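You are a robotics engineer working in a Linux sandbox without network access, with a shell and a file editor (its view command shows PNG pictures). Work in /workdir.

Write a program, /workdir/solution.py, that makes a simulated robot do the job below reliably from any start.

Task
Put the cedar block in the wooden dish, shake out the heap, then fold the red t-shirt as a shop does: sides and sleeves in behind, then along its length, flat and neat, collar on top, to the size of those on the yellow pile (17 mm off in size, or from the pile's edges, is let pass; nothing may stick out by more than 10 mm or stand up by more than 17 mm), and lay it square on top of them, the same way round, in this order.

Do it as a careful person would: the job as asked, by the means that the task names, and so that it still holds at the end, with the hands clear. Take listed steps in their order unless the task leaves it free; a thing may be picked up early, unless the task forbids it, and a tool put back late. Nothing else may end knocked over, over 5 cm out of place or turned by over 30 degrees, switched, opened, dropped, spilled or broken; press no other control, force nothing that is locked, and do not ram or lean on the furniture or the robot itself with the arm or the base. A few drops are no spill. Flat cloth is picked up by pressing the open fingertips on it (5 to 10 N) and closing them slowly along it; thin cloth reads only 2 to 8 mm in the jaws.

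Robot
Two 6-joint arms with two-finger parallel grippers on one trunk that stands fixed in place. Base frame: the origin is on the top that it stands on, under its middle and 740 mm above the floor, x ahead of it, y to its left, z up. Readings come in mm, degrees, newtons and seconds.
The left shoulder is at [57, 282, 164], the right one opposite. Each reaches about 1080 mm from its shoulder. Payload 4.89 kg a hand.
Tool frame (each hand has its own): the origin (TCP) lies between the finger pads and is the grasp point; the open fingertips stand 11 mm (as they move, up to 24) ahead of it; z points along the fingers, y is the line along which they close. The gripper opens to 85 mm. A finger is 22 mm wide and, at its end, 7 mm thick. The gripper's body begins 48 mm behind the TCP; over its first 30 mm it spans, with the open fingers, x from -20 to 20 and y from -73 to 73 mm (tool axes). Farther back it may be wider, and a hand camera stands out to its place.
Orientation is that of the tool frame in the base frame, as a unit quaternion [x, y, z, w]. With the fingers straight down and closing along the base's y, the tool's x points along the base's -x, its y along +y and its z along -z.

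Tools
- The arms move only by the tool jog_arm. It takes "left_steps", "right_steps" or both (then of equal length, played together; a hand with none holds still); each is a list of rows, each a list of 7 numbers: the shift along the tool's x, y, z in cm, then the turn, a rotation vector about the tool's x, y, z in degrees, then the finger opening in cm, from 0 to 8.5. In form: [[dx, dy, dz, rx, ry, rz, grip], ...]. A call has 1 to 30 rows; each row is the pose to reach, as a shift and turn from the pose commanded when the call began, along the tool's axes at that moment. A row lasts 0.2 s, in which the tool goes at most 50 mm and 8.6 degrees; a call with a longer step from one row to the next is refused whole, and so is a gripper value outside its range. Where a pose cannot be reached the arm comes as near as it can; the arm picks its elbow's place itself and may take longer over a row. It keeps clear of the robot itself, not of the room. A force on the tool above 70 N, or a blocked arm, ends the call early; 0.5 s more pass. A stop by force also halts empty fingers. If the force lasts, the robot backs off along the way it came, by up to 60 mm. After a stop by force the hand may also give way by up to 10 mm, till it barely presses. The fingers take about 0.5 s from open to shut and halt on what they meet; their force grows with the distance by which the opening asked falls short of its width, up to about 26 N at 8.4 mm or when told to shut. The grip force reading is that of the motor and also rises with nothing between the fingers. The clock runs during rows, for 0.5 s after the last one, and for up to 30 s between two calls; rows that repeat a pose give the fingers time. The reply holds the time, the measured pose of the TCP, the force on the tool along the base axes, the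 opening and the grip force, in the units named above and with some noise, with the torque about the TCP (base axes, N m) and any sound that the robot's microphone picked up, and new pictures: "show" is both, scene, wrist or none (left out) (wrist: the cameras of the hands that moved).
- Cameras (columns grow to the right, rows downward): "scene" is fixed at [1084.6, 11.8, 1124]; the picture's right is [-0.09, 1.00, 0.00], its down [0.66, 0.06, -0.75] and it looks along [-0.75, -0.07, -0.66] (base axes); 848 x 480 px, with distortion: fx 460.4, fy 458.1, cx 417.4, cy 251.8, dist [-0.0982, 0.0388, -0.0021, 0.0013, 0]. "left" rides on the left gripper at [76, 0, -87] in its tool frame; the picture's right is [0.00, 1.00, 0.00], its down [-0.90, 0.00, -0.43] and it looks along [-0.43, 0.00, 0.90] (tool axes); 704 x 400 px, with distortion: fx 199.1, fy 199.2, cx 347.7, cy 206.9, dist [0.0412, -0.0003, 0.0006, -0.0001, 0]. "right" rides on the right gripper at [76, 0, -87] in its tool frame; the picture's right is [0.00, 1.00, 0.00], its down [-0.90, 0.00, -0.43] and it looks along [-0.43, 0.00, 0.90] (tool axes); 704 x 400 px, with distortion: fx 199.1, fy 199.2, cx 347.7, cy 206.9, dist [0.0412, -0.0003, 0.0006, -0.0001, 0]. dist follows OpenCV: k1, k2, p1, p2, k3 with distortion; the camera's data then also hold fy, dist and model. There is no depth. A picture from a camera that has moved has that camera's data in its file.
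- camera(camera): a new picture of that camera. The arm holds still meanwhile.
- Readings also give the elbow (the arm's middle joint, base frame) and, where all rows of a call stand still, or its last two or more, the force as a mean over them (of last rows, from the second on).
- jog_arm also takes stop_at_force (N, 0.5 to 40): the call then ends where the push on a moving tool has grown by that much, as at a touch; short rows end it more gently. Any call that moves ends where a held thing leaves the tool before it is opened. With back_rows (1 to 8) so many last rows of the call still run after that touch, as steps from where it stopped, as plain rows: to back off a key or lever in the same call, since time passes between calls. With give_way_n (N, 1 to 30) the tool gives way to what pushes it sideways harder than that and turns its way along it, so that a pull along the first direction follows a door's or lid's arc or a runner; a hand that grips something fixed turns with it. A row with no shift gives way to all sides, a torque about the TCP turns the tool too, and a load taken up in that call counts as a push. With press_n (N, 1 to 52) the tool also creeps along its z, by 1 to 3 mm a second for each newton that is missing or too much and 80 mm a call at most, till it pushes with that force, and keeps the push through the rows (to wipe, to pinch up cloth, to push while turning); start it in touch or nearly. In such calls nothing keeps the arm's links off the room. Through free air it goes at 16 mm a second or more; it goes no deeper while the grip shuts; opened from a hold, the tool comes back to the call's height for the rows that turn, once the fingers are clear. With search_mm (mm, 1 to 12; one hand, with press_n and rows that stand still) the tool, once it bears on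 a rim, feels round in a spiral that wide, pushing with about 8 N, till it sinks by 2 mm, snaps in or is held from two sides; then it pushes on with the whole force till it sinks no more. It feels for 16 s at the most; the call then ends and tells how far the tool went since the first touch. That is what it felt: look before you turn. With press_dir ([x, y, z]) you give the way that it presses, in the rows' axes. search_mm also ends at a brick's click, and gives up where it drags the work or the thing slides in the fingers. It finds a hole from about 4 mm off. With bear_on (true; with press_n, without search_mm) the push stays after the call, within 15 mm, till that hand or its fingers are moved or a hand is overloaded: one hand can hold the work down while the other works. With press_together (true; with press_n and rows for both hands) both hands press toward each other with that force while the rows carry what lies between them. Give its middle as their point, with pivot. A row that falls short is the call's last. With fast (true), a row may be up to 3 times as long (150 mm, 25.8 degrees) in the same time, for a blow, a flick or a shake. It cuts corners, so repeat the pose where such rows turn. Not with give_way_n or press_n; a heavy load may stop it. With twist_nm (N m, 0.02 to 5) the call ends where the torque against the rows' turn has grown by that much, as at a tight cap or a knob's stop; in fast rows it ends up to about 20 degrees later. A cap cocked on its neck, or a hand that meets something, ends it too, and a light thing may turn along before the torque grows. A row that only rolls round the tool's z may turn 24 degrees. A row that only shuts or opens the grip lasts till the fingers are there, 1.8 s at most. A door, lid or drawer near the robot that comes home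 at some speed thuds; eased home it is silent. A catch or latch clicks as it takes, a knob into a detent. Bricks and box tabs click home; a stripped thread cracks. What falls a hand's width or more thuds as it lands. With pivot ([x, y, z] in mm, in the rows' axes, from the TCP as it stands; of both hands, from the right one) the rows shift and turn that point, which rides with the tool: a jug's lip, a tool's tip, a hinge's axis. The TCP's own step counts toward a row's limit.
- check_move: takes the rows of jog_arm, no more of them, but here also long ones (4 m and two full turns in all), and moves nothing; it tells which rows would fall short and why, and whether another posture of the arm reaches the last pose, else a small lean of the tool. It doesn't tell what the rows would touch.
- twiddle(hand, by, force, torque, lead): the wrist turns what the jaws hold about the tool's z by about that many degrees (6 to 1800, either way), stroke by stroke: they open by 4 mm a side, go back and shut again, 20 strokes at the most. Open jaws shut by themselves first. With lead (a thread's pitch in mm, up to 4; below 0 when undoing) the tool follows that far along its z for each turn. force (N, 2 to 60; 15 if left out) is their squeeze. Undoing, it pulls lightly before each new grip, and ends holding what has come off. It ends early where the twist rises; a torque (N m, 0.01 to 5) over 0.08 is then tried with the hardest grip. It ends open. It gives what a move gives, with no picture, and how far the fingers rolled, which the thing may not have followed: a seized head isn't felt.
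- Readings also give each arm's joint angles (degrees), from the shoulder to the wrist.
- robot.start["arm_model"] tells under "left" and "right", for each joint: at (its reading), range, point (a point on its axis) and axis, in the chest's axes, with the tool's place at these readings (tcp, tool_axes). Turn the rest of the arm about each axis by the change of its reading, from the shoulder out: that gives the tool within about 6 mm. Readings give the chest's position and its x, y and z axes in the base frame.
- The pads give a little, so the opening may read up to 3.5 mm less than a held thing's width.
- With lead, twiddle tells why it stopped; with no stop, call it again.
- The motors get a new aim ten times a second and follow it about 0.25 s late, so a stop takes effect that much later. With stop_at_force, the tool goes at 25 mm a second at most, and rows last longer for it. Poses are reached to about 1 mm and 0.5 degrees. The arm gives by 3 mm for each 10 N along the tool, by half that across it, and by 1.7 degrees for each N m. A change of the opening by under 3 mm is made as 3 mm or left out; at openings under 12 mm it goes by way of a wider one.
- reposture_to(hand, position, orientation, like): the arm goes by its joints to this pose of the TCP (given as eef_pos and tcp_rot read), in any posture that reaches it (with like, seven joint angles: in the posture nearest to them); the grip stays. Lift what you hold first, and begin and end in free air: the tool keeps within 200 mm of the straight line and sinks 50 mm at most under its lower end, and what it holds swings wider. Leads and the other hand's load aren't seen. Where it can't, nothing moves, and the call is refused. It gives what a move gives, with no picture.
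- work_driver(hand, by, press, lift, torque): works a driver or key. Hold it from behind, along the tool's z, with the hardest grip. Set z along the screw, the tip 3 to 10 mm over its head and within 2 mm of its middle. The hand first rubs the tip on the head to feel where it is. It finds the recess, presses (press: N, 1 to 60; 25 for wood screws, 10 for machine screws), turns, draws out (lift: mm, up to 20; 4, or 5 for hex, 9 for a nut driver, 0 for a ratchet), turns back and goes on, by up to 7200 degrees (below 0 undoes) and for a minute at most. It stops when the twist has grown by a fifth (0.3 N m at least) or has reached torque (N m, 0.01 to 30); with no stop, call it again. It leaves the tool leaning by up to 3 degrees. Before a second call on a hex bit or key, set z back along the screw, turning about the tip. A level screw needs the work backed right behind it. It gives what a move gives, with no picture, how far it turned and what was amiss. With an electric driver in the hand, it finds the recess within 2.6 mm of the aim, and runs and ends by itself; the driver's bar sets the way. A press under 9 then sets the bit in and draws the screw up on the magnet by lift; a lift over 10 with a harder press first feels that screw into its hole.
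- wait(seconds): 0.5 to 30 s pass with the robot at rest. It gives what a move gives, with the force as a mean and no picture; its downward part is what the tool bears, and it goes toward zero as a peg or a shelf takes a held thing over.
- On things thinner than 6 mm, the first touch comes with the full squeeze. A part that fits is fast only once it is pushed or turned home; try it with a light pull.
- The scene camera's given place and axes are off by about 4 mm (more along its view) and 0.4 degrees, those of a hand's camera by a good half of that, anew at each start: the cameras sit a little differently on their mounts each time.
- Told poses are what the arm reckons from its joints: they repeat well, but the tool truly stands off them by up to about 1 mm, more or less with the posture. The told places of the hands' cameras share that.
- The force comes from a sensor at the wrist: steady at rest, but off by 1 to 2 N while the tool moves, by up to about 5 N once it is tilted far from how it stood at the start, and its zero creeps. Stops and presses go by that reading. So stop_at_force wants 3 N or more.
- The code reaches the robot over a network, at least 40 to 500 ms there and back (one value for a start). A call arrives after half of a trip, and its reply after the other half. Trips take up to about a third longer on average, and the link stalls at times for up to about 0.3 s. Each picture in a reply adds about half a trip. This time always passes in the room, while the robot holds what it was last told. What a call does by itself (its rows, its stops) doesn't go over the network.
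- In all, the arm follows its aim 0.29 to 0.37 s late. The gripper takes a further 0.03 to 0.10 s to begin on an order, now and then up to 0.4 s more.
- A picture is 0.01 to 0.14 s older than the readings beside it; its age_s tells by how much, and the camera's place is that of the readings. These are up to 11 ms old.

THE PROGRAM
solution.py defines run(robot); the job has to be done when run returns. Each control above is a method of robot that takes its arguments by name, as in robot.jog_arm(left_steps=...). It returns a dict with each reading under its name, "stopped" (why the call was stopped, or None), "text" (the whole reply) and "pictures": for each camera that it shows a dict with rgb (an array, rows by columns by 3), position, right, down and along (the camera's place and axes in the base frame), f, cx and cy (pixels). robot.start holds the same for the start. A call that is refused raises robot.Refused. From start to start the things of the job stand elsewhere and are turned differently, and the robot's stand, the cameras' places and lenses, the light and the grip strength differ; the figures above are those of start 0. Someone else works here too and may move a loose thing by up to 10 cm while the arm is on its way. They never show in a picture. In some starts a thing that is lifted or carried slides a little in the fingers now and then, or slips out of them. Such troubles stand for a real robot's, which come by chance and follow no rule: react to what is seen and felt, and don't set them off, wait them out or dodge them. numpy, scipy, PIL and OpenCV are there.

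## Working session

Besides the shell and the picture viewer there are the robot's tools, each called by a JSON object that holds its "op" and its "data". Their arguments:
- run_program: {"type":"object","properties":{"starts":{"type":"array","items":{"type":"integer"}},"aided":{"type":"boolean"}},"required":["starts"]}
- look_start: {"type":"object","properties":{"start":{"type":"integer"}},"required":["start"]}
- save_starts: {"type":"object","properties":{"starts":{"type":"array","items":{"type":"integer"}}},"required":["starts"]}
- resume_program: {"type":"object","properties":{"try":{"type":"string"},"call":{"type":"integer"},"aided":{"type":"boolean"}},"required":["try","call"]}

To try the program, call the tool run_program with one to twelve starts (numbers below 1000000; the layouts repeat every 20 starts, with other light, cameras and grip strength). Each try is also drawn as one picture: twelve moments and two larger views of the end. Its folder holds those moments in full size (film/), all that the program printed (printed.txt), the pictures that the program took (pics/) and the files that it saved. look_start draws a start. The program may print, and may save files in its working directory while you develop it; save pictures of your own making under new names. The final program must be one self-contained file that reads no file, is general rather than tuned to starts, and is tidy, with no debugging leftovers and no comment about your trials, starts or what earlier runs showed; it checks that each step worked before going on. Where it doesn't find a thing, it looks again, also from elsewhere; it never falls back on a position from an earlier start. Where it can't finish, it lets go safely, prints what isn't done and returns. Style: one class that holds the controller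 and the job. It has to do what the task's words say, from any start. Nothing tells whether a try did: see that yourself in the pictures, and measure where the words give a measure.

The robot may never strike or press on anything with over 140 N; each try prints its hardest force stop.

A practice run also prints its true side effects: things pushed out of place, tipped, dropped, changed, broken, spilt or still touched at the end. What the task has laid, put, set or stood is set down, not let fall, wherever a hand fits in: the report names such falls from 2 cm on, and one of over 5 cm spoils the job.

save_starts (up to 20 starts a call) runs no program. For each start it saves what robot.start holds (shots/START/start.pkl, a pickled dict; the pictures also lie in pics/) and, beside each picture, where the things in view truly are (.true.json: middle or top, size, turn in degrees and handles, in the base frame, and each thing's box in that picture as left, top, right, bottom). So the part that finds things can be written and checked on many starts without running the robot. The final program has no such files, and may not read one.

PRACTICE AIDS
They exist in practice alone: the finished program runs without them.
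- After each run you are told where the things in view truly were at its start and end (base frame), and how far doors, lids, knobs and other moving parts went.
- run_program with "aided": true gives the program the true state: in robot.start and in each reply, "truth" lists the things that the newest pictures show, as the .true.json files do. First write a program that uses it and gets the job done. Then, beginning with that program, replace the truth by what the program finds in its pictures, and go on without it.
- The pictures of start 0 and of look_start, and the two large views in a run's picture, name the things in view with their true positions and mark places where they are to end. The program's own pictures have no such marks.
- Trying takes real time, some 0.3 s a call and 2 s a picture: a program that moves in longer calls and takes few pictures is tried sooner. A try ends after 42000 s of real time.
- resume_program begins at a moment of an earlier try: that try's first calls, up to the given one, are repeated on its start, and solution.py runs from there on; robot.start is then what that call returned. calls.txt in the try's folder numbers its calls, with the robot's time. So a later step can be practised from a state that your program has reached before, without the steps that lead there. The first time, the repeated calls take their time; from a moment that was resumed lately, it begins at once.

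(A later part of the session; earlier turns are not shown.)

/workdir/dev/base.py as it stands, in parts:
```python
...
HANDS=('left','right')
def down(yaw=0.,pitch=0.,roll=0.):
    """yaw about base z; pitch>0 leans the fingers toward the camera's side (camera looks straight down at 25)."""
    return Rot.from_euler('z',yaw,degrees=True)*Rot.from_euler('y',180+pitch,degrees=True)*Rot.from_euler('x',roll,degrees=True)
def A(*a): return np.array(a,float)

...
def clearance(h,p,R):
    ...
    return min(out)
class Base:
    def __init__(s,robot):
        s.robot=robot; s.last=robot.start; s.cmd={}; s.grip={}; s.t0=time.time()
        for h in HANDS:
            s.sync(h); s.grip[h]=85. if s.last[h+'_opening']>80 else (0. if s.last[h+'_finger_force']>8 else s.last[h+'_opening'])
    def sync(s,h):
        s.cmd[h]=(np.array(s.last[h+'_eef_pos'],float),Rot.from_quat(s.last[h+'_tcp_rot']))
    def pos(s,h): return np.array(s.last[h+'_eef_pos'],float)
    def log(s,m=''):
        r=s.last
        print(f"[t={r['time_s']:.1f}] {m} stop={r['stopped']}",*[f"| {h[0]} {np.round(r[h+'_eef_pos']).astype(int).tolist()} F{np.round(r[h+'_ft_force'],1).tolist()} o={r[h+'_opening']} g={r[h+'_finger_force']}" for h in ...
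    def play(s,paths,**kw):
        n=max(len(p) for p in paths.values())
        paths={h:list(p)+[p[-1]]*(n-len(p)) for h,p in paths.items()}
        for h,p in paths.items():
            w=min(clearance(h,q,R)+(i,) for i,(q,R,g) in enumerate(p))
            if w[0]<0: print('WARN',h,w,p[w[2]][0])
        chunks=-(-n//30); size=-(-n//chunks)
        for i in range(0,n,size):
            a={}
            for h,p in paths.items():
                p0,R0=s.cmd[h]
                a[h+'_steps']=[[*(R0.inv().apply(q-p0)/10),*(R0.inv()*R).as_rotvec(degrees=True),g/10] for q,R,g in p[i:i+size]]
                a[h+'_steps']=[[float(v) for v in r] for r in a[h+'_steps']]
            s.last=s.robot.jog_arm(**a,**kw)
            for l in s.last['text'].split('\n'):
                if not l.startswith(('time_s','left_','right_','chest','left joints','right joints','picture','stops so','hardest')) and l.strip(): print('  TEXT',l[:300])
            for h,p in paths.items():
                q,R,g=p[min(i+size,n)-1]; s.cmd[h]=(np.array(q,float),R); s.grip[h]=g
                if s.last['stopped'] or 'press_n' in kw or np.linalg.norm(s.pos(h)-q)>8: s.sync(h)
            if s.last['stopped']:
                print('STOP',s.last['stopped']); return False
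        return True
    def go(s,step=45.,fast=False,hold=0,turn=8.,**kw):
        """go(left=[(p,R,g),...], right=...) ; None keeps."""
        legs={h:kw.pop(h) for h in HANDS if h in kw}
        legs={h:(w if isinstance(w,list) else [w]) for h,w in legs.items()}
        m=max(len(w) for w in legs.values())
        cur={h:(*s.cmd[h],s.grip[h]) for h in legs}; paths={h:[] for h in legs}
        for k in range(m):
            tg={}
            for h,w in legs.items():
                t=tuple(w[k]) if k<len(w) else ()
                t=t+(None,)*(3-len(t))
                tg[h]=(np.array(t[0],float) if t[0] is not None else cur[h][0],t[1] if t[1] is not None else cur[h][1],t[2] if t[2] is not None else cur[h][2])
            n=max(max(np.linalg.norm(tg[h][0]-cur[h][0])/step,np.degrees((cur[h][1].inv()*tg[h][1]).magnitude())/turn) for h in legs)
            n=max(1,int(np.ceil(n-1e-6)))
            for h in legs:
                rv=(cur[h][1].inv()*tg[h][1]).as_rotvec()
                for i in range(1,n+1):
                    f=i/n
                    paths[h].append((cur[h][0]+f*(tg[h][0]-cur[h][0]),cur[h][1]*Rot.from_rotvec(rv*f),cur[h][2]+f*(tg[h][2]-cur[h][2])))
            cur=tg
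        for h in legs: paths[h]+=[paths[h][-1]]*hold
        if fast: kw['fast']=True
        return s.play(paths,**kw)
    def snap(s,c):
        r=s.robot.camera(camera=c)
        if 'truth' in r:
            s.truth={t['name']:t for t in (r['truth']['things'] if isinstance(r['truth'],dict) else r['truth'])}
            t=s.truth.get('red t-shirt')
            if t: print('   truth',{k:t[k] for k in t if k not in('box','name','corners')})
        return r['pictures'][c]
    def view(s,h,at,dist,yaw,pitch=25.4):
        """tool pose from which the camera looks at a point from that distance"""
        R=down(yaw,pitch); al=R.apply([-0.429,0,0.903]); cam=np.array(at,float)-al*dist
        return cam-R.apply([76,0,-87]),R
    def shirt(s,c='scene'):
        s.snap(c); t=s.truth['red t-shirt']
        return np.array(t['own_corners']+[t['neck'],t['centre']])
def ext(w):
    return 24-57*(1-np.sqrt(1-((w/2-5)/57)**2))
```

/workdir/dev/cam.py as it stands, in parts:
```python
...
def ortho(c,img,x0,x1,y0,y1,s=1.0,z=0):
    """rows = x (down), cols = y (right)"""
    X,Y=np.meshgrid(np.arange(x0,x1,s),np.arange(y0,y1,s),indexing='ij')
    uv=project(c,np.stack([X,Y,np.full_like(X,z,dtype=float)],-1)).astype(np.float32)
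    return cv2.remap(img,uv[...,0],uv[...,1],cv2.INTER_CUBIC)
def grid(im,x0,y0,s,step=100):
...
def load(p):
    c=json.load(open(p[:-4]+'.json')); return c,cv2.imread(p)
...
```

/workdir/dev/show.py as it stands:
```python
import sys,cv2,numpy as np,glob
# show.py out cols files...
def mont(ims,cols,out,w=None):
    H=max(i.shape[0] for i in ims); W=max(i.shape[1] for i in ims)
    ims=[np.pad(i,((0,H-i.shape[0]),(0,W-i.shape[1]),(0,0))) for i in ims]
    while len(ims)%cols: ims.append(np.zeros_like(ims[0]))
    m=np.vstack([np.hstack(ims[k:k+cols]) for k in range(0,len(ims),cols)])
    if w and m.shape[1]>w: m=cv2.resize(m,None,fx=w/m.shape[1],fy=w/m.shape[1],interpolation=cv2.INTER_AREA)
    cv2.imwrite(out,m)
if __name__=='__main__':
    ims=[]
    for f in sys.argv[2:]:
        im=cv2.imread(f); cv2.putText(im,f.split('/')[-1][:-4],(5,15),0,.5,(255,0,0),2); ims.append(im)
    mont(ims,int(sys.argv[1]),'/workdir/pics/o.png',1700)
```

{"op": "run_program", "data": {"starts": [0,2,5], "aided": true}}

```text
start 0: the program ran to its end; ended at 49 s after 24 calls; force stops 0; side effects: child tee is still touched; picture: runs/006_start0/film.png
truly, at the start (base frame, mm): cedar block middle [489.0, 259.0, 51.0], turned 94.0 degrees; wooden dish top [442.0, -495.0, 5.0], turned 85.0 degrees; red t-shirt middle [159.0, 197.0, 31.0], its own corners (two of the hem, then the upper outer ends) [[227.0, 200.0, 2.0], [169.0, 195.0, 2.0], [124.0, 295.0, 1.0], [214.0, 123.0, 1.0]], the middle of its top edge [59.0, 205.0, 2.0], 20% lying open; folded child t-shirt middle [471.0, 262.0, 31.0], turned 80.0 degrees; folded child t-shirt middle [474.0, 265.0, 10.0], turned 78.0 degrees
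truly, at the end (base frame, mm): cedar block middle [489.0, 259.0, 51.0], turned 94.0 degrees; wooden dish top [442.0, -495.0, 5.0], turned 85.0 degrees; red t-shirt middle [445.0, -97.0, 23.0], its own corners (two of the hem, then the upper outer ends) [[507.0, -188.0, 11.0], [594.0, -70.0, 2.0], [625.0, -78.0, 8.0], [327.0, -137.0, 41.0]], the middle of its top edge [453.0, -151.0, 17.0], 24% lying open; folded child t-shirt middle [471.0, 262.0, 31.0], turned 80.0 degrees; folded child t-shirt middle [474.0, 265.0, 10.0], turned 78.0 degrees; wooden dish middle [442.0, -495.0, 12.0], turned 85.0 degrees
d): the arm was blocked (forearm on something outside); the commanded pose is now the measured one
[t=35.4] spread stop=stopped in row 2 (left hand): the arm was blocked (forearm on something outside); the commanded pose is now the measured one | l [381, 103, 309] F[0.6, -1.4, -0.7] o=0.0 g=21.0 | r [397, -54, 600] F[0.7, -0.4, 0.7] o=7.0 g=14.3
   truth {'centre': [400.0, -23.0, 412.0], 'top_z': 599.0, 'own_corners': [[452.0, -48.0, 350.0], [372.0, 35.0, 206.0], [407.0, 24.0, 219.0], [395.0, -56.0, 580.0]], 'lies_open': 0.11, 'neck': [423.0, -87.0, 400.0]}
WARN left (np.float64(-52.13164216038507), 'wall', 0) [380.9 102.8 308.8]
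  TEXT the left forearm leant on something, up to 36 N
[t=37.6] stretch stop=None | l [381, 103, 308] F[0.7, -1.2, -1.2] o=0.0 g=20.9 | r [396, -71, 600] F[0.7, 0.0, -1.0] o=7.0 g=14.4
WARN left (np.float64(-52.13164216038507), 'wall', 0) [380.9 102.8 308.8]
  TEXT the left forearm leant on something, up to 25 N
[t=39.0] stretch stop=None | l [381, 103, 308] F[0.6, -1.2, -1.0] o=0.0 g=20.8 | r [397, -91, 600] F[1.0, 0.0, -0.1] o=7.0 g=14.2
WARN left (np.float64(-52.13164216038507), 'wall', 0) [380.9 102.8 308.8]
  TEXT the left forearm leant on something, up to 23 N
[t=40.4] stretch stop=None | l [381, 103, 308] F[0.9, -1.3, -1.0] o=0.0 g=20.9 | r [396, -111, 600] F[0.2, 0.1, -0.3] o=7.0 g=13.9
WARN left (np.float64(-52.13164216038507), 'wall', 0) [380.9 102.8 308.8]
  TEXT the left forearm leant on something, up to 24 N
[t=41.8] stretch stop=None | l [381, 103, 308] F[0.7, -1.3, -1.0] o=0.0 g=20.8 | r [396, -131, 600] F[0.8, 0.3, -0.4] o=7.0 g=13.9
   truth {'centre': [401.0, -107.0, 412.0], 'top_z': 599.0, 'own_corners': [[451.0, -136.0, 351.0], [377.0, -57.0, 203.0], [410.0, -67.0, 217.0], [395.0, -136.0, 580.0]], 'lies_open': 0.1, 'neck': [424.0, -170.0, 402.0]}
425.6373918056488
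WARN left (np.float64(-42.24127754073845), 'wall', 0) [417.41666667 102.8        330.66666667]
  TEXT left hand out of reach, approached as far as the arm can: row 17 (row 17: the arm would meet the robot's body; short by 13.0 mm and 0.0 degrees)
  TEXT the left forearm leant on something, up to 29 N
[t=48.1] laid stop=None | l [336, 103, 70] F[0.8, -1.3, -0.6] o=0.0 g=20.6 | r [328, -132, 61] F[0.5, -0.4, 0.8] o=7.0 g=14.2
   truth {'centre': [445.0, -97.0, 23.0], 'top_z': 67.0, 'own_corners': [[507.0, -188.0, 11.0], [594.0, -70.0, 2.0], [625.0, -78.0, 8.0], [327.0, -137.0, 41.0]], 'lies_open': 0.24, 'neck': [453.0, -151.0, 17.0]}
510.88893818855286

start 2: the program ran to its end; ended at 48 s after 24 calls; force stops 0; side effects: child tee is still touched; picture: runs/006_start2/film.png
truly, at the start (base frame, mm): cedar block middle [471.0, 230.0, 51.0], turned 107.0 degrees; wooden dish top [490.0, -513.0, 5.0], turned 82.0 degrees; red t-shirt middle [179.0, 98.0, 31.0], its own corners (two of the hem, then the upper outer ends) [[247.0, 100.0, 2.0], [188.0, 96.0, 2.0], [145.0, 196.0, 1.0], [234.0, 23.0, 1.0]], the middle of its top edge [79.0, 107.0, 2.0], 20% lying open; folded child t-shirt middle [453.0, 229.0, 31.0], turned 93.0 degrees; folded child t-shirt middle [455.0, 232.0, 10.0], turned 91.0 degrees
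truly, at the end (base frame, mm): cedar block middle [471.0, 230.0, 51.0], turned 107.0 degrees; wooden dish top [490.0, -513.0, 5.0], turned 82.0 degrees; red t-shirt middle [450.0, -93.0, 24.0], its own corners (two of the hem, then the upper outer ends) [[513.0, -190.0, 4.0], [595.0, -71.0, 2.0], [624.0, -93.0, 6.0], [329.0, -133.0, 39.0]], the middle of its top edge [457.0, -134.0, 24.0], 25% lying open; folded child t-shirt middle [453.0, 229.0, 31.0], turned 93.0 degrees; folded child t-shirt middle [455.0, 232.0, 10.0], turned 91.0 degrees; wooden dish middle [490.0, -513.0, 12.0], turned 82.0 degrees
row 2 (left hand): the arm was blocked (forearm on something outside); the commanded pose is now the measured one
[t=36.6] spread stop=stopped in row 2 (left hand): the arm was blocked (forearm on something outside); the commanded pose is now the measured one | l [387, 96, 309] F[1.3, 0.2, -2.9] o=0.0 g=25.4 | r [399, -51, 597] F[-0.2, -0.6, -0.5] o=8.0 g=9.1
   truth {'centre': [405.0, -24.0, 411.0], 'top_z': 594.0, 'own_corners': [[460.0, -56.0, 350.0], [394.0, 34.0, 205.0], [407.0, 9.0, 216.0], [399.0, -53.0, 576.0]], 'lies_open': 0.12, 'neck': [431.0, -70.0, 396.0]}
WARN left (np.float64(-51.60848094639579), 'wall', 0) [386.7  95.6 309. ]
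  TEXT the left forearm leant on something, up to 26 N
[t=38.1] stretch stop=None | l [387, 96, 309] F[1.2, 0.0, -2.5] o=0.0 g=25.2 | r [399, -70, 597] F[-0.5, 0.6, -1.0] o=8.0 g=9.0
WARN left (np.float64(-51.60848094639579), 'wall', 0) [386.7  95.6 309. ]
  TEXT the left forearm leant on something, up to 16 N
[t=39.2] stretch stop=None | l [387, 96, 309] F[1.2, 0.4, -2.5] o=0.0 g=25.7 | r [399, -90, 596] F[0.0, -0.1, -0.8] o=8.0 g=8.9
WARN left (np.float64(-51.60848094639579), 'wall', 0) [386.7  95.6 309. ]
  TEXT the left forearm leant on something, up to 12 N
[t=40.3] stretch stop=None | l [387, 96, 309] F[1.3, 0.2, -2.6] o=0.0 g=25.1 | r [399, -110, 596] F[0.1, -0.2, -0.8] o=8.0 g=8.4
WARN left (np.float64(-51.60848094639579), 'wall', 0) [386.7  95.6 309. ]
  TEXT the left forearm leant on something, up to 11 N
[t=41.5] stretch stop=None | l [387, 96, 309] F[1.5, 0.3, -2.6] o=0.0 g=25.0 | r [399, -130, 597] F[0.0, -0.2, -0.1] o=8.0 g=8.9
   truth {'centre': [408.0, -109.0, 411.0], 'top_z': 594.0, 'own_corners': [[460.0, -140.0, 351.0], [403.0, -60.0, 203.0], [417.0, -84.0, 215.0], [399.0, -133.0, 576.0]], 'lies_open': 0.11, 'neck': [430.0, -155.0, 397.0]}
454.0098295211792
WARN left (np.float64(-42.04341196214898), 'wall', 0) [422.25        95.6        330.83333333]
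  TEXT left hand out of reach, approached as far as the arm can: row 17 (row 17: the arm would meet the robot's body; short by 9.0 mm and 0.0 degrees)
  TEXT the left forearm leant on something, up to 10 N
[t=47.1] laid stop=None | l [335, 96, 67] F[1.7, -0.2, -2.1] o=0.0 g=25.1 | r [329, -130, 60] F[0.3, 0.2, 0.1] o=8.0 g=8.5
   truth {'centre': [450.0, -93.0, 24.0], 'top_z': 74.0, 'own_corners': [[513.0, -190.0, 4.0], [595.0, -71.0, 2.0], [624.0, -93.0, 6.0], [329.0, -133.0, 39.0]], 'lies_open': 0.25, 'neck': [457.0, -134.0, 24.0]}
526.3076050281525

start 5: the program ran to its end; ended at 40 s after 21 calls; force stops 0; side effects: child tee is still touched; picture: runs/006_start5/film.png
truly, at the start (base frame, mm): cedar block middle [493.0, 233.0, 51.0], turned 107.0 degrees; wooden dish top [550.0, -510.0, 5.0], turned 118.0 degrees; red t-shirt middle [165.0, 203.0, 31.0], its own corners (two of the hem, then the upper outer ends) [[232.0, 208.0, 2.0], [174.0, 201.0, 2.0], [127.0, 299.0, 1.0], [222.0, 130.0, 1.0]], the middle of its top edge [64.0, 208.0, 2.0], 20% lying open; folded child t-shirt middle [475.0, 232.0, 31.0], turned 93.0 degrees; folded child t-shirt middle [478.0, 235.0, 10.0], turned 91.0 degrees
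truly, at the end (base frame, mm): cedar block middle [493.0, 233.0, 51.0], turned 107.0 degrees; wooden dish top [550.0, -510.0, 5.0], turned 118.0 degrees; red t-shirt middle [343.0, -91.0, 43.0], its own corners (two of the hem, then the upper outer ends) [[439.0, -62.0, 2.0], [333.0, 127.0, 32.0], [335.0, 127.0, 56.0], [322.0, -323.0, 29.0]], the middle of its top edge [333.0, -112.0, 2.0], 26% lying open; folded child t-shirt middle [475.0, 232.0, 31.0], turned 93.0 degrees; folded child t-shirt middle [478.0, 235.0, 10.0], turned 91.0 degrees; wooden dish middle [550.0, -510.0, 12.0], turned 118.0 degrees
0], [116.0, 289.0, 1.0], [222.0, 132.0, 1.0]], 'lies_open': 0.2, 'neck': [70.0, 183.0, 2.0]}
118.14580631256104
[t=20.6] up stop=None | l [381, 830, 299] F[0.6, 1.3, 0.6] o=85.1 g=0.2 | r [397, -48, 598] F[-0.1, 0.2, -0.5] o=5.6 g=27.7
   truth {'centre': [403.0, -33.0, 393.0], 'top_z': 594.0, 'own_corners': [[426.0, -93.0, 332.0], [372.0, 19.0, 178.0], [433.0, -5.0, 198.0], [403.0, -66.0, 570.0]], 'lies_open': 0.11, 'neck': [363.0, -82.0, 393.0]}
WARN left (np.float64(-51.514465769490755), 'wall', 20) [387.03805922  74.60841664 289.92388155]
[t=26.7] look stop=None | l [386, 75, 288] F[1.9, 0.7, -0.2] o=85.1 g=0.2 | r [397, -48, 598] F[-0.2, 0.0, -1.1] o=5.6 g=27.4
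   truth {'centre': [403.0, -33.0, 393.0], 'top_z': 594.0, 'own_corners': [[427.0, -92.0, 332.0], [375.0, 14.0, 178.0], [429.0, -5.0, 198.0], [403.0, -66.0, 570.0]], 'lies_open': 0.11, 'neck': [364.0, -84.0, 393.0]}
WARN left (np.float64(-32.252900196220764), 'wall', 0) [401.61462847  47.05165703 258.1040764 ]
[t=31.3] closed stop=None | l [430, -8, 192] F[1.7, -0.4, -0.3] o=3.6 g=43.5 | r [397, -48, 598] F[-0.5, 0.0, -0.8] o=5.6 g=28.3
   truth {'centre': [413.0, -39.0, 392.0], 'top_z': 594.0, 'own_corners': [[430.0, -94.0, 332.0], [441.0, -27.0, 176.0], [434.0, -14.0, 195.0], [403.0, -66.0, 570.0]], 'lies_open': 0.09, 'neck': [366.0, -85.0, 393.0]}
340.8756854534149
WARN left (np.float64(-63.572172214376735), 'wall', 4) [400. 130. 300.]
[t=34.8] spread stop=None | l [519, 127, 478] F[-0.5, -8.7, -1.6] o=4.3 g=43.1 | r [520, -287, 480] F[0.1, 9.7, 0.6] o=5.6 g=26.9
   truth {'centre': [531.0, -79.0, 456.0], 'top_z': 509.0, 'own_corners': [[570.0, -52.0, 341.0], [521.0, 128.0, 451.0], [524.0, 128.0, 475.0], [511.0, -303.0, 450.0]], 'lies_open': 0.21, 'neck': [521.0, -99.0, 391.0]}
[t=36.0] stretch stop=None | l [519, 126, 478] F[-0.5, -14.5, -1.7] o=5.3 g=43.1 | r [519, -305, 480] F[0.2, 15.3, 1.0] o=5.9 g=28.0
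   truth {'centre': [530.0, -90.0, 459.0], 'top_z': 507.0, 'own_corners': [[567.0, -66.0, 348.0], [521.0, 127.0, 451.0], [523.0, 127.0, 475.0], [510.0, -321.0, 450.0]], 'lies_open': 0.21, 'neck': [513.0, -110.0, 398.0]}
418.9033088684082
[t=39.7] laid stop=None | l [329, 126, 60] F[0.4, -16.2, 0.2] o=5.3 g=43.0 | r [330, -307, 59] F[0.7, 16.5, 1.8] o=5.9 g=28.1
   truth {'centre': [343.0, -91.0, 44.0], 'top_z': 89.0, 'own_corners': [[439.0, -62.0, 2.0], [333.0, 128.0, 33.0], [335.0, 127.0, 57.0], [322.0, -323.0, 29.0]], 'lies_open': 0.26, 'neck': [333.0, -112.0, 2.0]}
495.35810446739197
```

```bash
cd /workdir; for i in 0 2 5; do grep -E "above|touch|closed|up " runs/006_start$i/printed.txt | sed 's/| l [^|]*|/|/' | cut -c1-150; done; ls runs/006_start5/pics/*.png | xargs -n1 basename | tr '\n' ' '; python3 dev/show.py 3 $(ls runs/006_start0/pics/*.png | sed -n '5,8p') $(ls runs/006_start5/pics/*.png | sed -n '6,9p;11p')
```

```text
[t=12.3] above stop=None | r [207, 133, 45] F[0.9, -0.2, 1.0] o=49.9 g=0.0
[t=14.6] touch stop=stopped in row 6 (right hand): the force on the tool changed by as much as was asked; the commanded pose now lies on the row's lin
[t=17.6] closed stop=None | r [206, 133, 30] F[-0.3, 0.5, 3.5] o=7.4 g=15.5
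[t=23.4] up stop=None | r [396, -50, 600] F[-0.1, 0.0, -0.8] o=7.0 g=14.1
  TEXT the left forearm leant on something, up to 88 N
  TEXT the left forearm leant on something, up to 68 N
  TEXT the left forearm leant on something, up to 51 N
[t=33.4] closed stop=None | r [396, -50, 600] F[0.7, 0.4, 0.3] o=7.0 g=14.1
  TEXT the left forearm leant on something, up to 91 N
  TEXT the left forearm leant on something, up to 36 N
  TEXT the left forearm leant on something, up to 25 N
  TEXT the left forearm leant on something, up to 23 N
  TEXT the left forearm leant on something, up to 24 N
  TEXT the left forearm leant on something, up to 29 N
[t=11.0] above stop=None | r [227, 32, 46] F[0.1, -0.1, 0.3] o=50.4 g=0.0
[t=13.0] touch stop=stopped in row 6 (right hand): the force on the tool changed by as much as was asked; the commanded pose now lies on the row's lin
[t=20.7] closed stop=None | r [228, 33, 30] F[-1.0, 0.9, 6.4] o=8.4 g=10.9
[t=25.7] up stop=None | r [398, -47, 598] F[0.0, 0.0, -0.7] o=8.0 g=8.7
  TEXT the left forearm leant on something, up to 79 N
  TEXT the left forearm leant on something, up to 35 N
  TEXT the left forearm leant on something, up to 12 N
[t=35.0] closed stop=None | r [398, -47, 598] F[-0.5, 0.1, -1.0] o=8.0 g=8.7
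  TEXT the left forearm leant on something, up to 62 N
  TEXT the left forearm leant on something, up to 26 N
  TEXT the left forearm leant on something, up to 16 N
  TEXT the left forearm leant on something, up to 12 N
  TEXT the left forearm leant on something, up to 11 N
  TEXT the left forearm leant on something, up to 10 N
[t=10.3] above stop=None | r [215, 140, 41] F[0.0, 0.1, 0.5] o=70.3 g=0.0
[t=12.0] touch stop=stopped in row 5 (right hand): the force on the tool changed by as much as was asked; the commanded pose now lies on the row's lin
[t=15.8] closed stop=None | r [214, 140, 30] F[-1.0, 1.2, 7.2] o=5.9 g=28.7
[t=20.6] up stop=None | r [397, -48, 598] F[-0.1, 0.2, -0.5] o=5.6 g=27.7
[t=31.3] closed stop=None | r [397, -48, 598] F[-0.5, 0.0, -0.8] o=5.6 g=28.3
000_left.png 000_right.png 000_scene.png 001_scene.png 005_right.png 010_right.png 012_scene.png 015_left.png 018_left.png 021_scene.png 023_scene.png 025_scene.png 
```

View /workdir/pics/o.png

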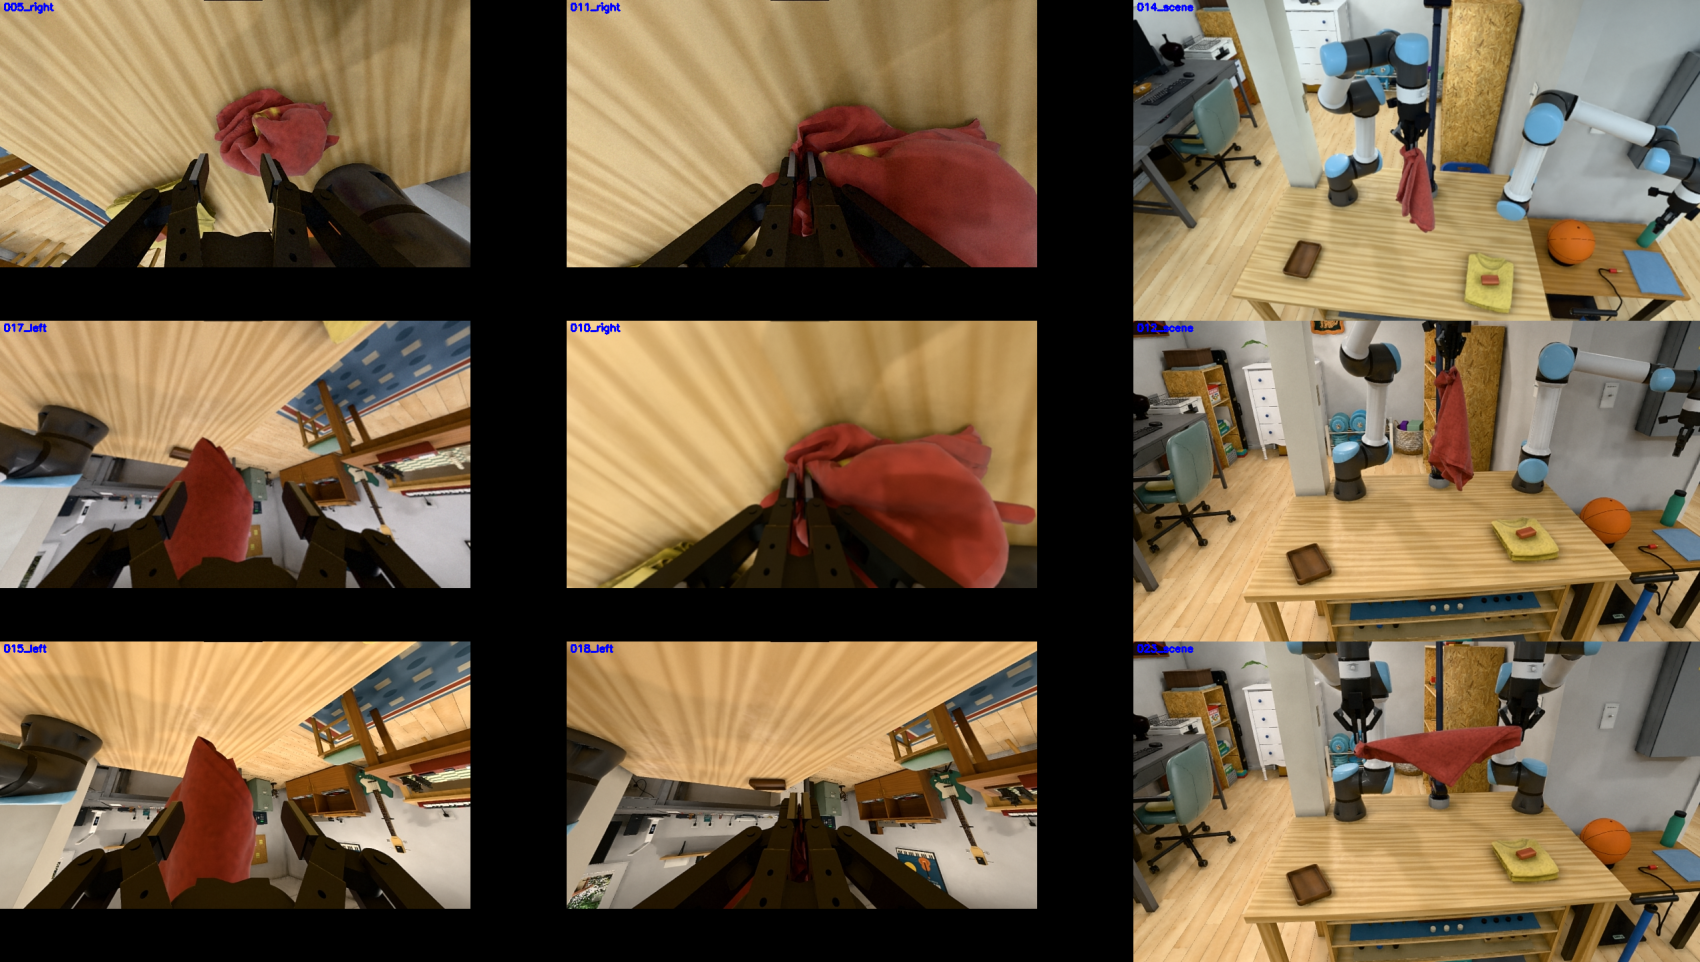

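```bash
cd /workdir; python3 - <<'E'
import sys; sys.path.insert(0,'/workdir/dev')
from base import *
ys=range(-400,351,50)
print('rows x=100..650; cols y=-400..350; digit = least outward lean/10 deg giving 10 mm clearance')
for z in (25,150,300,450):
  print('z',z,'  right'+' '*16+'left')
  for x in range(100,651,50):
    o=''
    for h,sg in (('right',1),('left',-1)):
        for y in ys:
            az=np.degrees(np.arctan2(y+420*sg,x-60))-20*sg; ch='#'
            for k in (0,1,2,3,4,-1,-2,-3):
                if clearance(h,A(x,y,z),down(az,10*k))[0]>10: ch='.' if k==0 else (str(k) if k>0 else '-'); break
            o+=ch
        o+='   '
    print('%4d'%x,o)
E
```

```text
rows x=100..650; cols y=-400..350; digit = least outward lean/10 deg giving 10 mm clearance
z 25   right                left
 100 #4#432..........   -..........134##   
 150 333332..........   ...........13443   
 200 221221..........   ...........12342   
 250 111.............   ............1231   
 300 ................   .............12.   
 350 ................   ................   
 400 ................   ................   
 450 ................   ................   
 500 ................   -...............   
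 550 ................   -...............   
 600 ...............-   --..............   
 650 ..............--   ---.............   
z 150   right                left
 100 42###4321.......   .........234###2   
 150 31.##432........   .........124##.1   
 200 2..44321........   .........1234-..   
 250 ...33221........   ..........2344..   
 300 ....211.........   ..........12334.   
 350 ................   ...........1223.   
 400 ................   ............112.   
 450 ................   -...............   
 500 ................   -...............   
 550 ...............-   --..............   
 600 ..............--   ---.............   
 650 ..............--   ---.............   
z 300   right                left
 100 42####4321......   -.......2334###2   
 150 31.###432.......   ........1234##.1   
 200 2..-#4321.......   ........1234#-..   
 250 ...443321.......   -........1334--.   
 300 ...13221........   -........12344-.   
 350 ....111.........   -.........12334.   
 400 ...............-   --.........1222.   
 450 ...............-   --..........1111   
 500 ..............--   ---.............   
 550 ..............--   ---.............   
 600 .............---   #---............   
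 650 ............----   #----...........   
z 450   right                left
 100 32####421......-   --......1234###2   
 150 21.##4321......-   --......1234##.1   
 200 ...-#4321......-   --.......134#-..   
 250 ...33321......--   ---......1234--.   
 300 ....2211......--   ---......112344.   
 350 ....111.......--   ---.......12233.   
 400 .............---   ----.......1122.   
 450 .............---   #---.........111   
 500 ............----   #----...........   
 550 ...........----#   ##----..........   
 600 ..........----##   ###----.........   
 650 .........-----##   ###-----........   
```

```bash
cd /workdir; python3 - <<'E'
s=open('dev/base.py').read()
a=s.index('    def go('); b=s.index('    def snap(')
s=s[:a]+'''    def go(s,step=45.,fast=False,hold=0,turn=8.,**kw):
        """go(left=[(p,R,g),...], right=...) ; None keeps."""
        legs={h:kw.pop(h) for h in HANDS if h in kw}
        legs={h:(w if isinstance(w,list) else [w]) for h,w in legs.items()}
        m=max(len(w) for w in legs.values())
        cur={h:(*s.cmd[h],s.grip[h]) for h in legs}; paths={h:[] for h in legs}
        for k in range(m):
            tg={}
            for h,w in legs.items():
                t=tuple(w[k]) if k<len(w) else ()
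                t=t+(None,)*(3-len(t))
                p=np.array(t[0],float) if t[0] is not None else cur[h][0]
                R=t[1] if t[1] is not None else cur[h][1]
                tg[h]=(p,leaned(h,p,R,need(h,p,R)),t[2] if t[2] is not None else cur[h][2])
            n=max(max(np.linalg.norm(tg[h][0]-cur[h][0])/step,np.degrees((cur[h][1].inv()*tg[h][1]).magnitude())/turn) for h in legs)
            n=max(1,int(np.ceil(n-1e-6)))
            while True:
                seg={}; ok=True
                for h in legs:
                    rv=(cur[h][1].inv()*tg[h][1]).as_rotvec(); f=np.arange(n+1)/n
                    P=[cur[h][0]+x*(tg[h][0]-cur[h][0]) for x in f]; Q=[cur[h][1]*Rot.from_rotvec(rv*x) for x in f]
                    L=[0]+[need(h,p,R,5) for p,R in zip(P[1:-1],Q[1:-1])]+[0]
                    Q=[leaned(h,p,R,l) for p,R,l in zip(P,Q,L)]
                    ok&=max(np.degrees((a.inv()*b).magnitude()) for a,b in zip(Q,Q[1:]))<max(8.5,turn+.1)
                    seg[h]=[(p,R,cur[h][2]+x*(tg[h][2]-cur[h][2])) for p,R,x in zip(P,Q,f)][1:]
                if ok: break
                n+=1+n//5
                if n>80: raise RuntimeError('no path %s'%tg)
            for h in legs: paths[h]+=seg[h]
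            cur=tg
        for h in legs: paths[h]+=[paths[h][-1]]*hold
        if fast: kw['fast']=True
        return s.play(paths,**kw)
'''+s[b:]
s=s.replace('class Base:','''def leaned(h,p,R,deg):
    if not deg: return R
    az=np.arctan2(p[1]-(420 if h=='left' else -420),p[0]-60)+np.radians(25 if h=='left' else -25)
    return Rot.from_rotvec(np.radians(deg)*A(-np.sin(az),np.cos(az),0))*R
def need(h,p,R,room=12):
    for l in [0]+[x*sg for x in range(2,50,2) for sg in (1,-1)]:
        if clearance(h,p,leaned(h,p,R,l))[0]>=room: return l
    return 0
_f=open('log.txt','w') if __name__!='base' else None
def note(*a): print(*a,file=_f,flush=True)
class Base:''')
s=s.replace("if w[0]<0: print('WARN',h,w,p[w[2]][0])","if w[0]<0: raise RuntimeError(f'unsafe {h} {w} {p[w[2]][0]}')")
s=s.replace("print(f\"[t=","note(f\"[t=").replace("for h in HANDS],flush=True)","for h in HANDS])").replace("print('  TEXT'","note('  TEXT'").replace("print('STOP',s.last['stopped']); ","").replace("if t: print(","if t: note(").replace("stop={r['stopped']}","{'STOP' if r['stopped'] else ''}")
s+='''
def pinch(s,pts,w=40,z=0,force=6):
    """pts: hand -> (xy, yaw)"""
    s.go(**{h:[(A(*p,max(z+70,min(s.cmd[h][0][2],200))),down(y),w),(A(*p,ext(w)+z+18),down(y))] for h,(p,y) in pts.items()})
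    s.play({h:[(s.cmd[h][0],s.cmd[h][1],w)]*4 for h in pts},press_n=force); s.log('pressed')
    s.play({h:[(s.cmd[h][0],s.cmd[h][1],g) for g in np.linspace(w,0,6)] for h in pts},press_n=force); s.log('pinched')
def stretch(s,F=3,n=8,d=8):
    for k in range(n):
        l,r=s.cmd['left'][0],s.cmd['right'][0]; u=(l-r)/np.linalg.norm(l-r)
        f=(A(*s.last['right_ft_force'])-s.last['left_ft_force'])@u/2
        s.log('stretch %.0f %.1f'%(np.linalg.norm(l-r),f))
        if f>F: break
        s.go(left=(l+u*d,),right=(r-u*d,))
'''
open('dev/base.py','w').write(s)
E
cat > dev/e1.py <<'E'
def run(robot):
    s=Base(robot)
    s.go(left=[(None,None,50),(None,None,50),(A(380,140,150),)])
    K=s.shirt()
    p=K[0][:2]+[-12,0]
    pinch(s,{'left':(p,-90)})
    s.go(left=[(A(*p,100),),(A(480,40,420),down(0))],right=[(A(340,-300,120),),(A(480,-200,420),down(0))],hold=2); s.shirt()
    stretch(s); s.shirt()
    yl,yr=s.cmd['left'][0][1],s.cmd['right'][0][1]
    s.go(left=[(A(560,yl,400),),(A(280,yl,50),)],right=[(A(560,yr,400),),(A(280,yr,50),)]); s.log('laid'); s.shirt()
    s.go(left=[(None,None,50),(None,None,50),(A(400,150,250),down(0))],right=[(None,None,50),(None,None,50),(A(440,-80,330),down(0,25))]); s.shirt('right')
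    print(time.time()-s.t0)
E
cat dev/base.py dev/e1.py > solution.py; tail -2 runs/006_start5/calls.txt
```

```text
20 39.7 s jog_arm
21 39.8 s camera
```

{"op": "resume_program", "data": {"try": "006_start5", "call": 21, "aided": true}}

```text
start 5: the program ran to its end; ended at 67 s after 15 calls; force stops 0; side effects: none; picture: runs/007_start5/film.png
truly, at the start (base frame, mm): cedar block middle [493.0, 233.0, 51.0], turned 107.0 degrees; wooden dish top [550.0, -510.0, 5.0], turned 118.0 degrees; red t-shirt middle [165.0, 203.0, 31.0], its own corners (two of the hem, then the upper outer ends) [[232.0, 208.0, 2.0], [174.0, 201.0, 2.0], [127.0, 299.0, 1.0], [222.0, 130.0, 1.0]], the middle of its top edge [64.0, 208.0, 2.0], 20% lying open; folded child t-shirt middle [475.0, 232.0, 31.0], turned 93.0 degrees; folded child t-shirt middle [478.0, 235.0, 10.0], turned 91.0 degrees
truly, at the end (base frame, mm): cedar block middle [493.0, 233.0, 51.0], turned 107.0 degrees; wooden dish top [550.0, -510.0, 5.0], turned 118.0 degrees; red t-shirt middle [413.0, -138.0, 12.0], its own corners (two of the hem, then the upper outer ends) [[340.0, 15.0, 6.0], [532.0, 85.0, 2.0], [535.0, -176.0, 1.0], [281.0, -272.0, 21.0]], the middle of its top edge [425.0, -242.0, 4.0], 61% lying open; folded child t-shirt middle [475.0, 232.0, 31.0], turned 93.0 degrees; folded child t-shirt middle [478.0, 235.0, 10.0], turned 91.0 degrees
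345.9060914516449
```

```bash
cd /workdir; d=$(ls -d runs/* | tail -1); ls $d; cat $d/log.txt;  python3 dev/show.py 2 $(ls $d/pics/*.png | tail -4)
```

```text
calls.txt
film
film.png
log.txt
pics
printed.txt
solution.py
   truth {'centre': [337.0, -204.0, 20.0], 'top_z': 55.0, 'own_corners': [[433.0, -128.0, 2.0], [354.0, -10.0, 8.0], [400.0, -84.0, 1.0], [322.0, -329.0, 36.0]], 'lies_open': 0.31, 'neck': [324.0, -200.0, 2.0]}
[t=48.1] pressed  | l [423, -123, 33] F[0.5, 0.2, 1.3] o=39.9 g=0.0 | r [330, -310, 60] F[-0.2, 0.1, 0.0] o=5.6 g=27.5
[t=52.1] pinched  | l [422, -123, 25] F[0.0, -0.3, 5.6] o=2.0 g=43.9 | r [330, -310, 60] F[-0.4, 0.3, -0.2] o=5.6 g=27.2
   truth {'centre': [496.0, -126.0, 244.0], 'top_z': 412.0, 'own_corners': [[479.0, 40.0, 395.0], [499.0, 80.0, 104.0], [538.0, -186.0, 12.0], [470.0, -217.0, 390.0]], 'lies_open': 0.14, 'neck': [452.0, -229.0, 214.0]}
[t=56.2] stretch 240 -0.1  | l [479, 40, 418] F[0.5, 0.5, 0.2] o=2.0 g=44.4 | r [482, -198, 417] F[-0.5, 0.2, -0.6] o=5.6 g=27.0
[t=57.5] stretch 256 0.6  | l [480, 48, 418] F[1.3, -0.7, 0.7] o=2.0 g=43.6 | r [481, -206, 418] F[-0.2, 0.4, -0.5] o=5.6 g=26.6
[t=58.4] stretch 272 1.1  | l [479, 55, 418] F[-0.7, -0.8, 0.0] o=2.0 g=44.2 | r [482, -214, 418] F[-0.5, 1.5, -0.4] o=5.6 g=26.7
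[t=59.4] stretch 288 3.4  | l [480, 63, 419] F[-0.2, -3.2, 0.0] o=2.0 g=44.2 | r [481, -221, 418] F[-0.1, 3.5, -0.5] o=5.6 g=27.3
   truth {'centre': [493.0, -133.0, 249.0], 'top_z': 413.0, 'own_corners': [[480.0, 64.0, 395.0], [510.0, 77.0, 104.0], [526.0, -186.0, 15.0], [470.0, -240.0, 391.0]], 'lies_open': 0.12, 'neck': [462.0, -259.0, 214.0]}
[t=62.9] laid  | l [280, 63, 49] F[1.1, -3.1, 0.5] o=2.0 g=43.3 | r [280, -227, 50] F[0.4, 3.8, 0.2] o=5.6 g=26.5
   truth {'centre': [413.0, -134.0, 12.0], 'top_z': 45.0, 'own_corners': [[280.0, 63.0, 26.0], [531.0, 85.0, 2.0], [535.0, -176.0, 1.0], [270.0, -246.0, 27.0]], 'lies_open': 0.59, 'neck': [422.0, -242.0, 5.0]}
   truth {'centre': [413.0, -138.0, 12.0], 'top_z': 47.0, 'own_corners': [[340.0, 15.0, 6.0], [532.0, 85.0, 2.0], [535.0, -176.0, 1.0], [281.0, -272.0, 21.0]], 'lies_open': 0.61, 'neck': [425.0, -242.0, 4.0]}
```

View /workdir/pics/o.png

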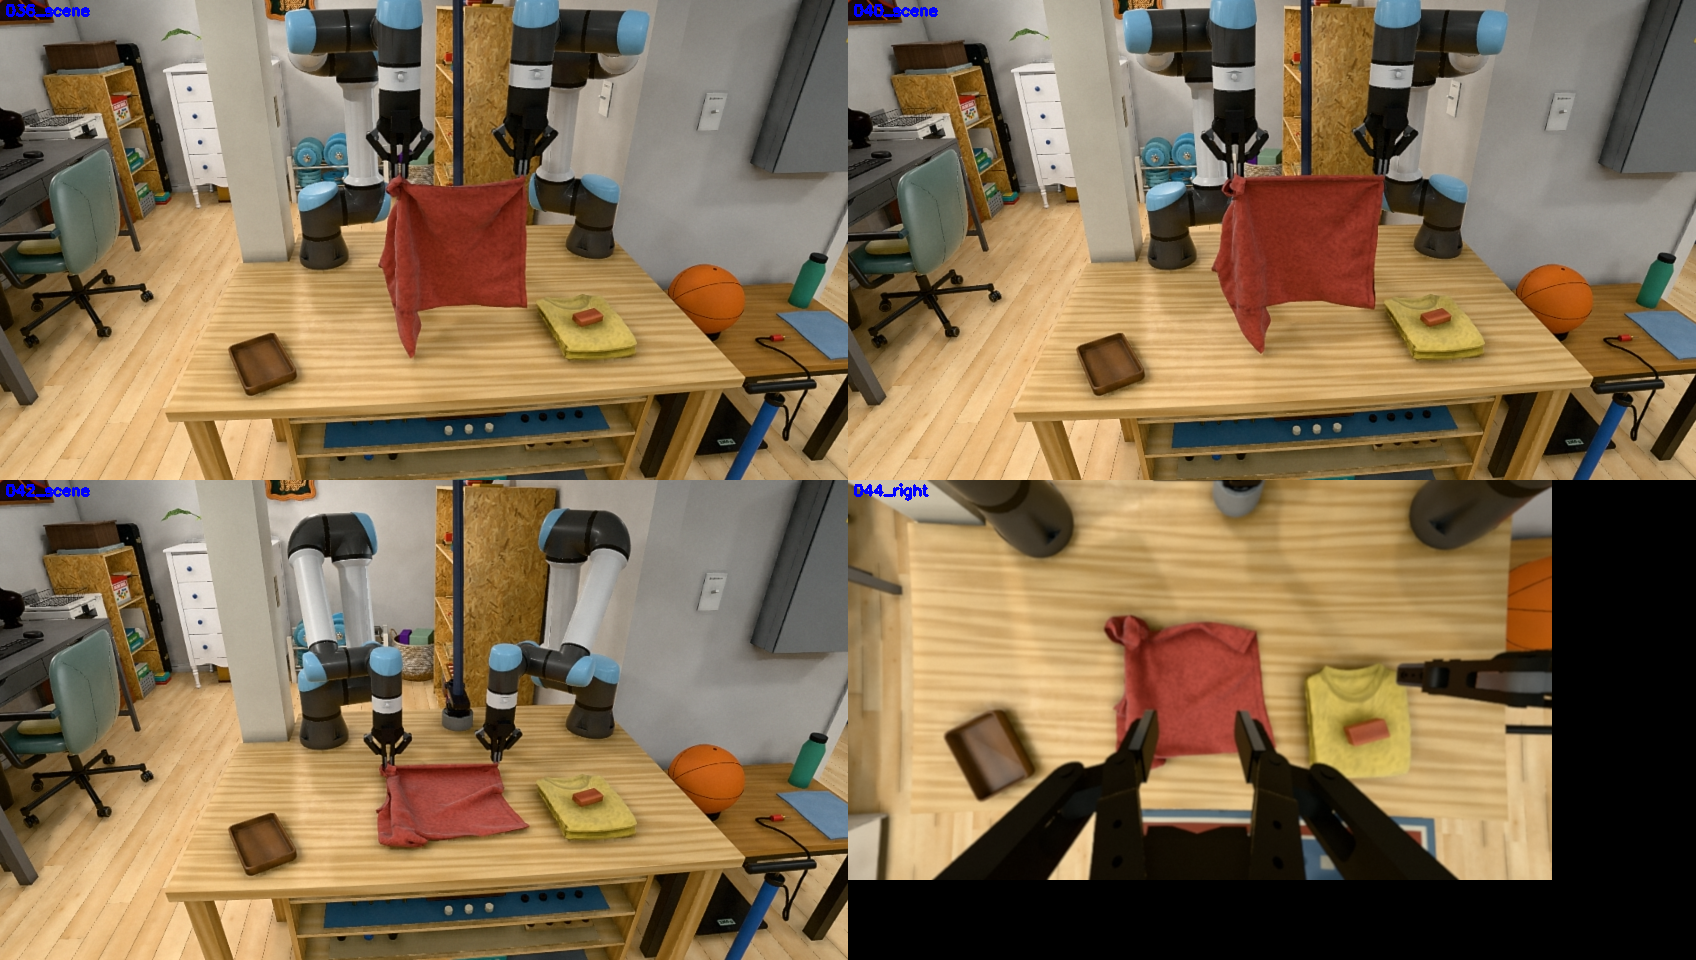

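```bash
cd /workdir; ls runs; tail -4 runs/007_start5/calls.txt; cat dev/base.py | sed -n '1,200p' | wc -l; python3 - <<'E'
import sys; sys.path.insert(0,'/workdir/dev')
from cam import *
c,im=load('runs/007_start5/pics/044_right.png')
cv2.imwrite('pics/o.png',grid(ortho(c,im,200,620,-350,380,0.7,3),200,-350,0.7))
E
```

```text
002_start0
003_start0
004_start0
005_start0
006_start0
006_start2
006_start5
007_start5
33 62.9 s jog_arm
34 63.0 s camera
35 66.7 s jog_arm
36 66.9 s camera
140
```

View /workdir/pics/o.png

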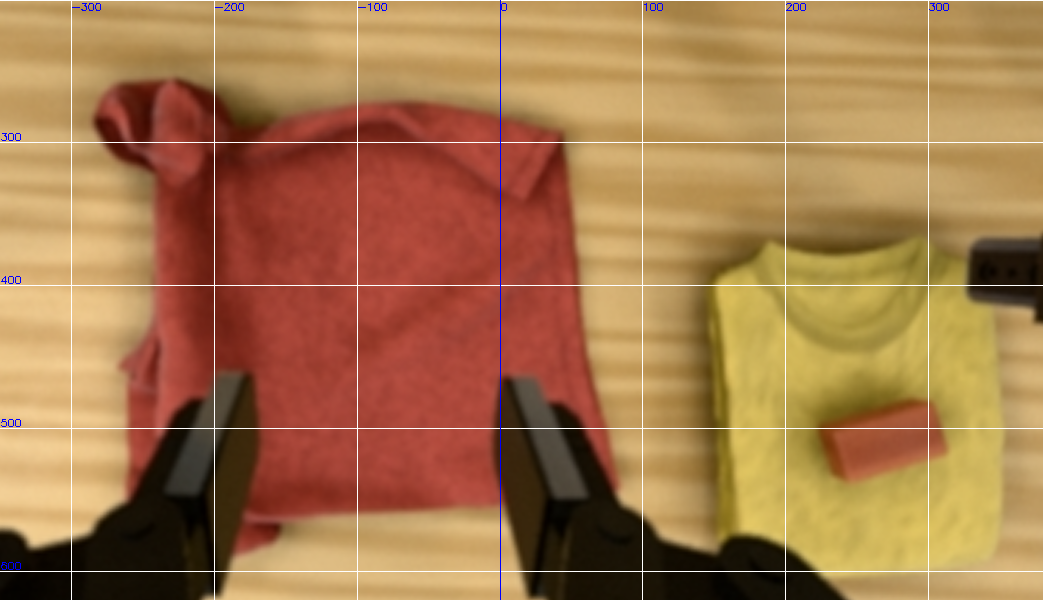

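```bash
cd /workdir; cat > dev/e1.py <<'E'
def run(robot):
    s=Base(robot)
    s.go(left=(A(560,100,200),down(0)),right=(A(320,0,200),down(0)))
    pinch(s,{'left':((520,72),0),'right':((318,25),0)},w=44)
    s.go(left=[(A(520,60,150),),(A(520,40,440),down(70))],right=[(A(318,10,150),),(A(480,-200,440),down(70))],hold=2); s.shirt()
    stretch(s,2); s.shirt()
    yl,yr=s.cmd['left'][0][1],s.cmd['right'][0][1]; d=(yl-yr)/2; yl,yr=-130+d,-130-d
    s.go(left=[(A(620,yl,420),down(90)),(A(220,yl,30),)],right=[(A(620,yr,420),down(90)),(A(220,yr,30),)]); s.log('laid'); s.shirt()
    s.go(left=(A(200,yl,26),None,30),right=(A(200,yr,26),None,30),hold=1)
    s.go(left=(A(170,yl,40),),right=(A(170,yr,40),),step=15)
    s.go(left=[(A(250,yl+50,200),),(A(520,300,300),down(0),85)],right=[(A(330,yr,200),),(A(450,-130,380),down(0,6),85)]); s.shirt('right')
    print(time.time()-s.t0)
E
cat dev/base.py dev/e1.py > solution.py
```

```text
(no output)
```

{"op": "resume_program", "data": {"try": "007_start5", "call": 36, "aided": true}}

```text
start 5: the program ran to its end; ended at 94 s after 13 calls; force stops 0; side effects: none; picture: runs/008_start5/film.png
truly, at the start (base frame, mm): cedar block middle [493.0, 233.0, 51.0], turned 107.0 degrees; wooden dish top [550.0, -510.0, 5.0], turned 118.0 degrees; red t-shirt middle [165.0, 203.0, 31.0], its own corners (two of the hem, then the upper outer ends) [[232.0, 208.0, 2.0], [174.0, 201.0, 2.0], [127.0, 299.0, 1.0], [222.0, 130.0, 1.0]], the middle of its top edge [64.0, 208.0, 2.0], 20% lying open; folded child t-shirt middle [475.0, 232.0, 31.0], turned 93.0 degrees; folded child t-shirt middle [478.0, 235.0, 10.0], turned 91.0 degrees
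truly, at the end (base frame, mm): cedar block middle [493.0, 233.0, 51.0], turned 107.0 degrees; wooden dish top [550.0, -510.0, 5.0], turned 118.0 degrees; red t-shirt middle [376.0, -179.0, 5.0], its own corners (two of the hem, then the upper outer ends) [[172.0, -231.0, 13.0], [167.0, -14.0, 2.0], [486.0, 31.0, 3.0], [501.0, -311.0, 15.0]], the middle of its top edge [568.0, -189.0, 2.0], 84% lying open; folded child t-shirt middle [475.0, 232.0, 31.0], turned 93.0 degrees; folded child t-shirt middle [478.0, 235.0, 10.0], turned 91.0 degrees
223.50590801239014
```

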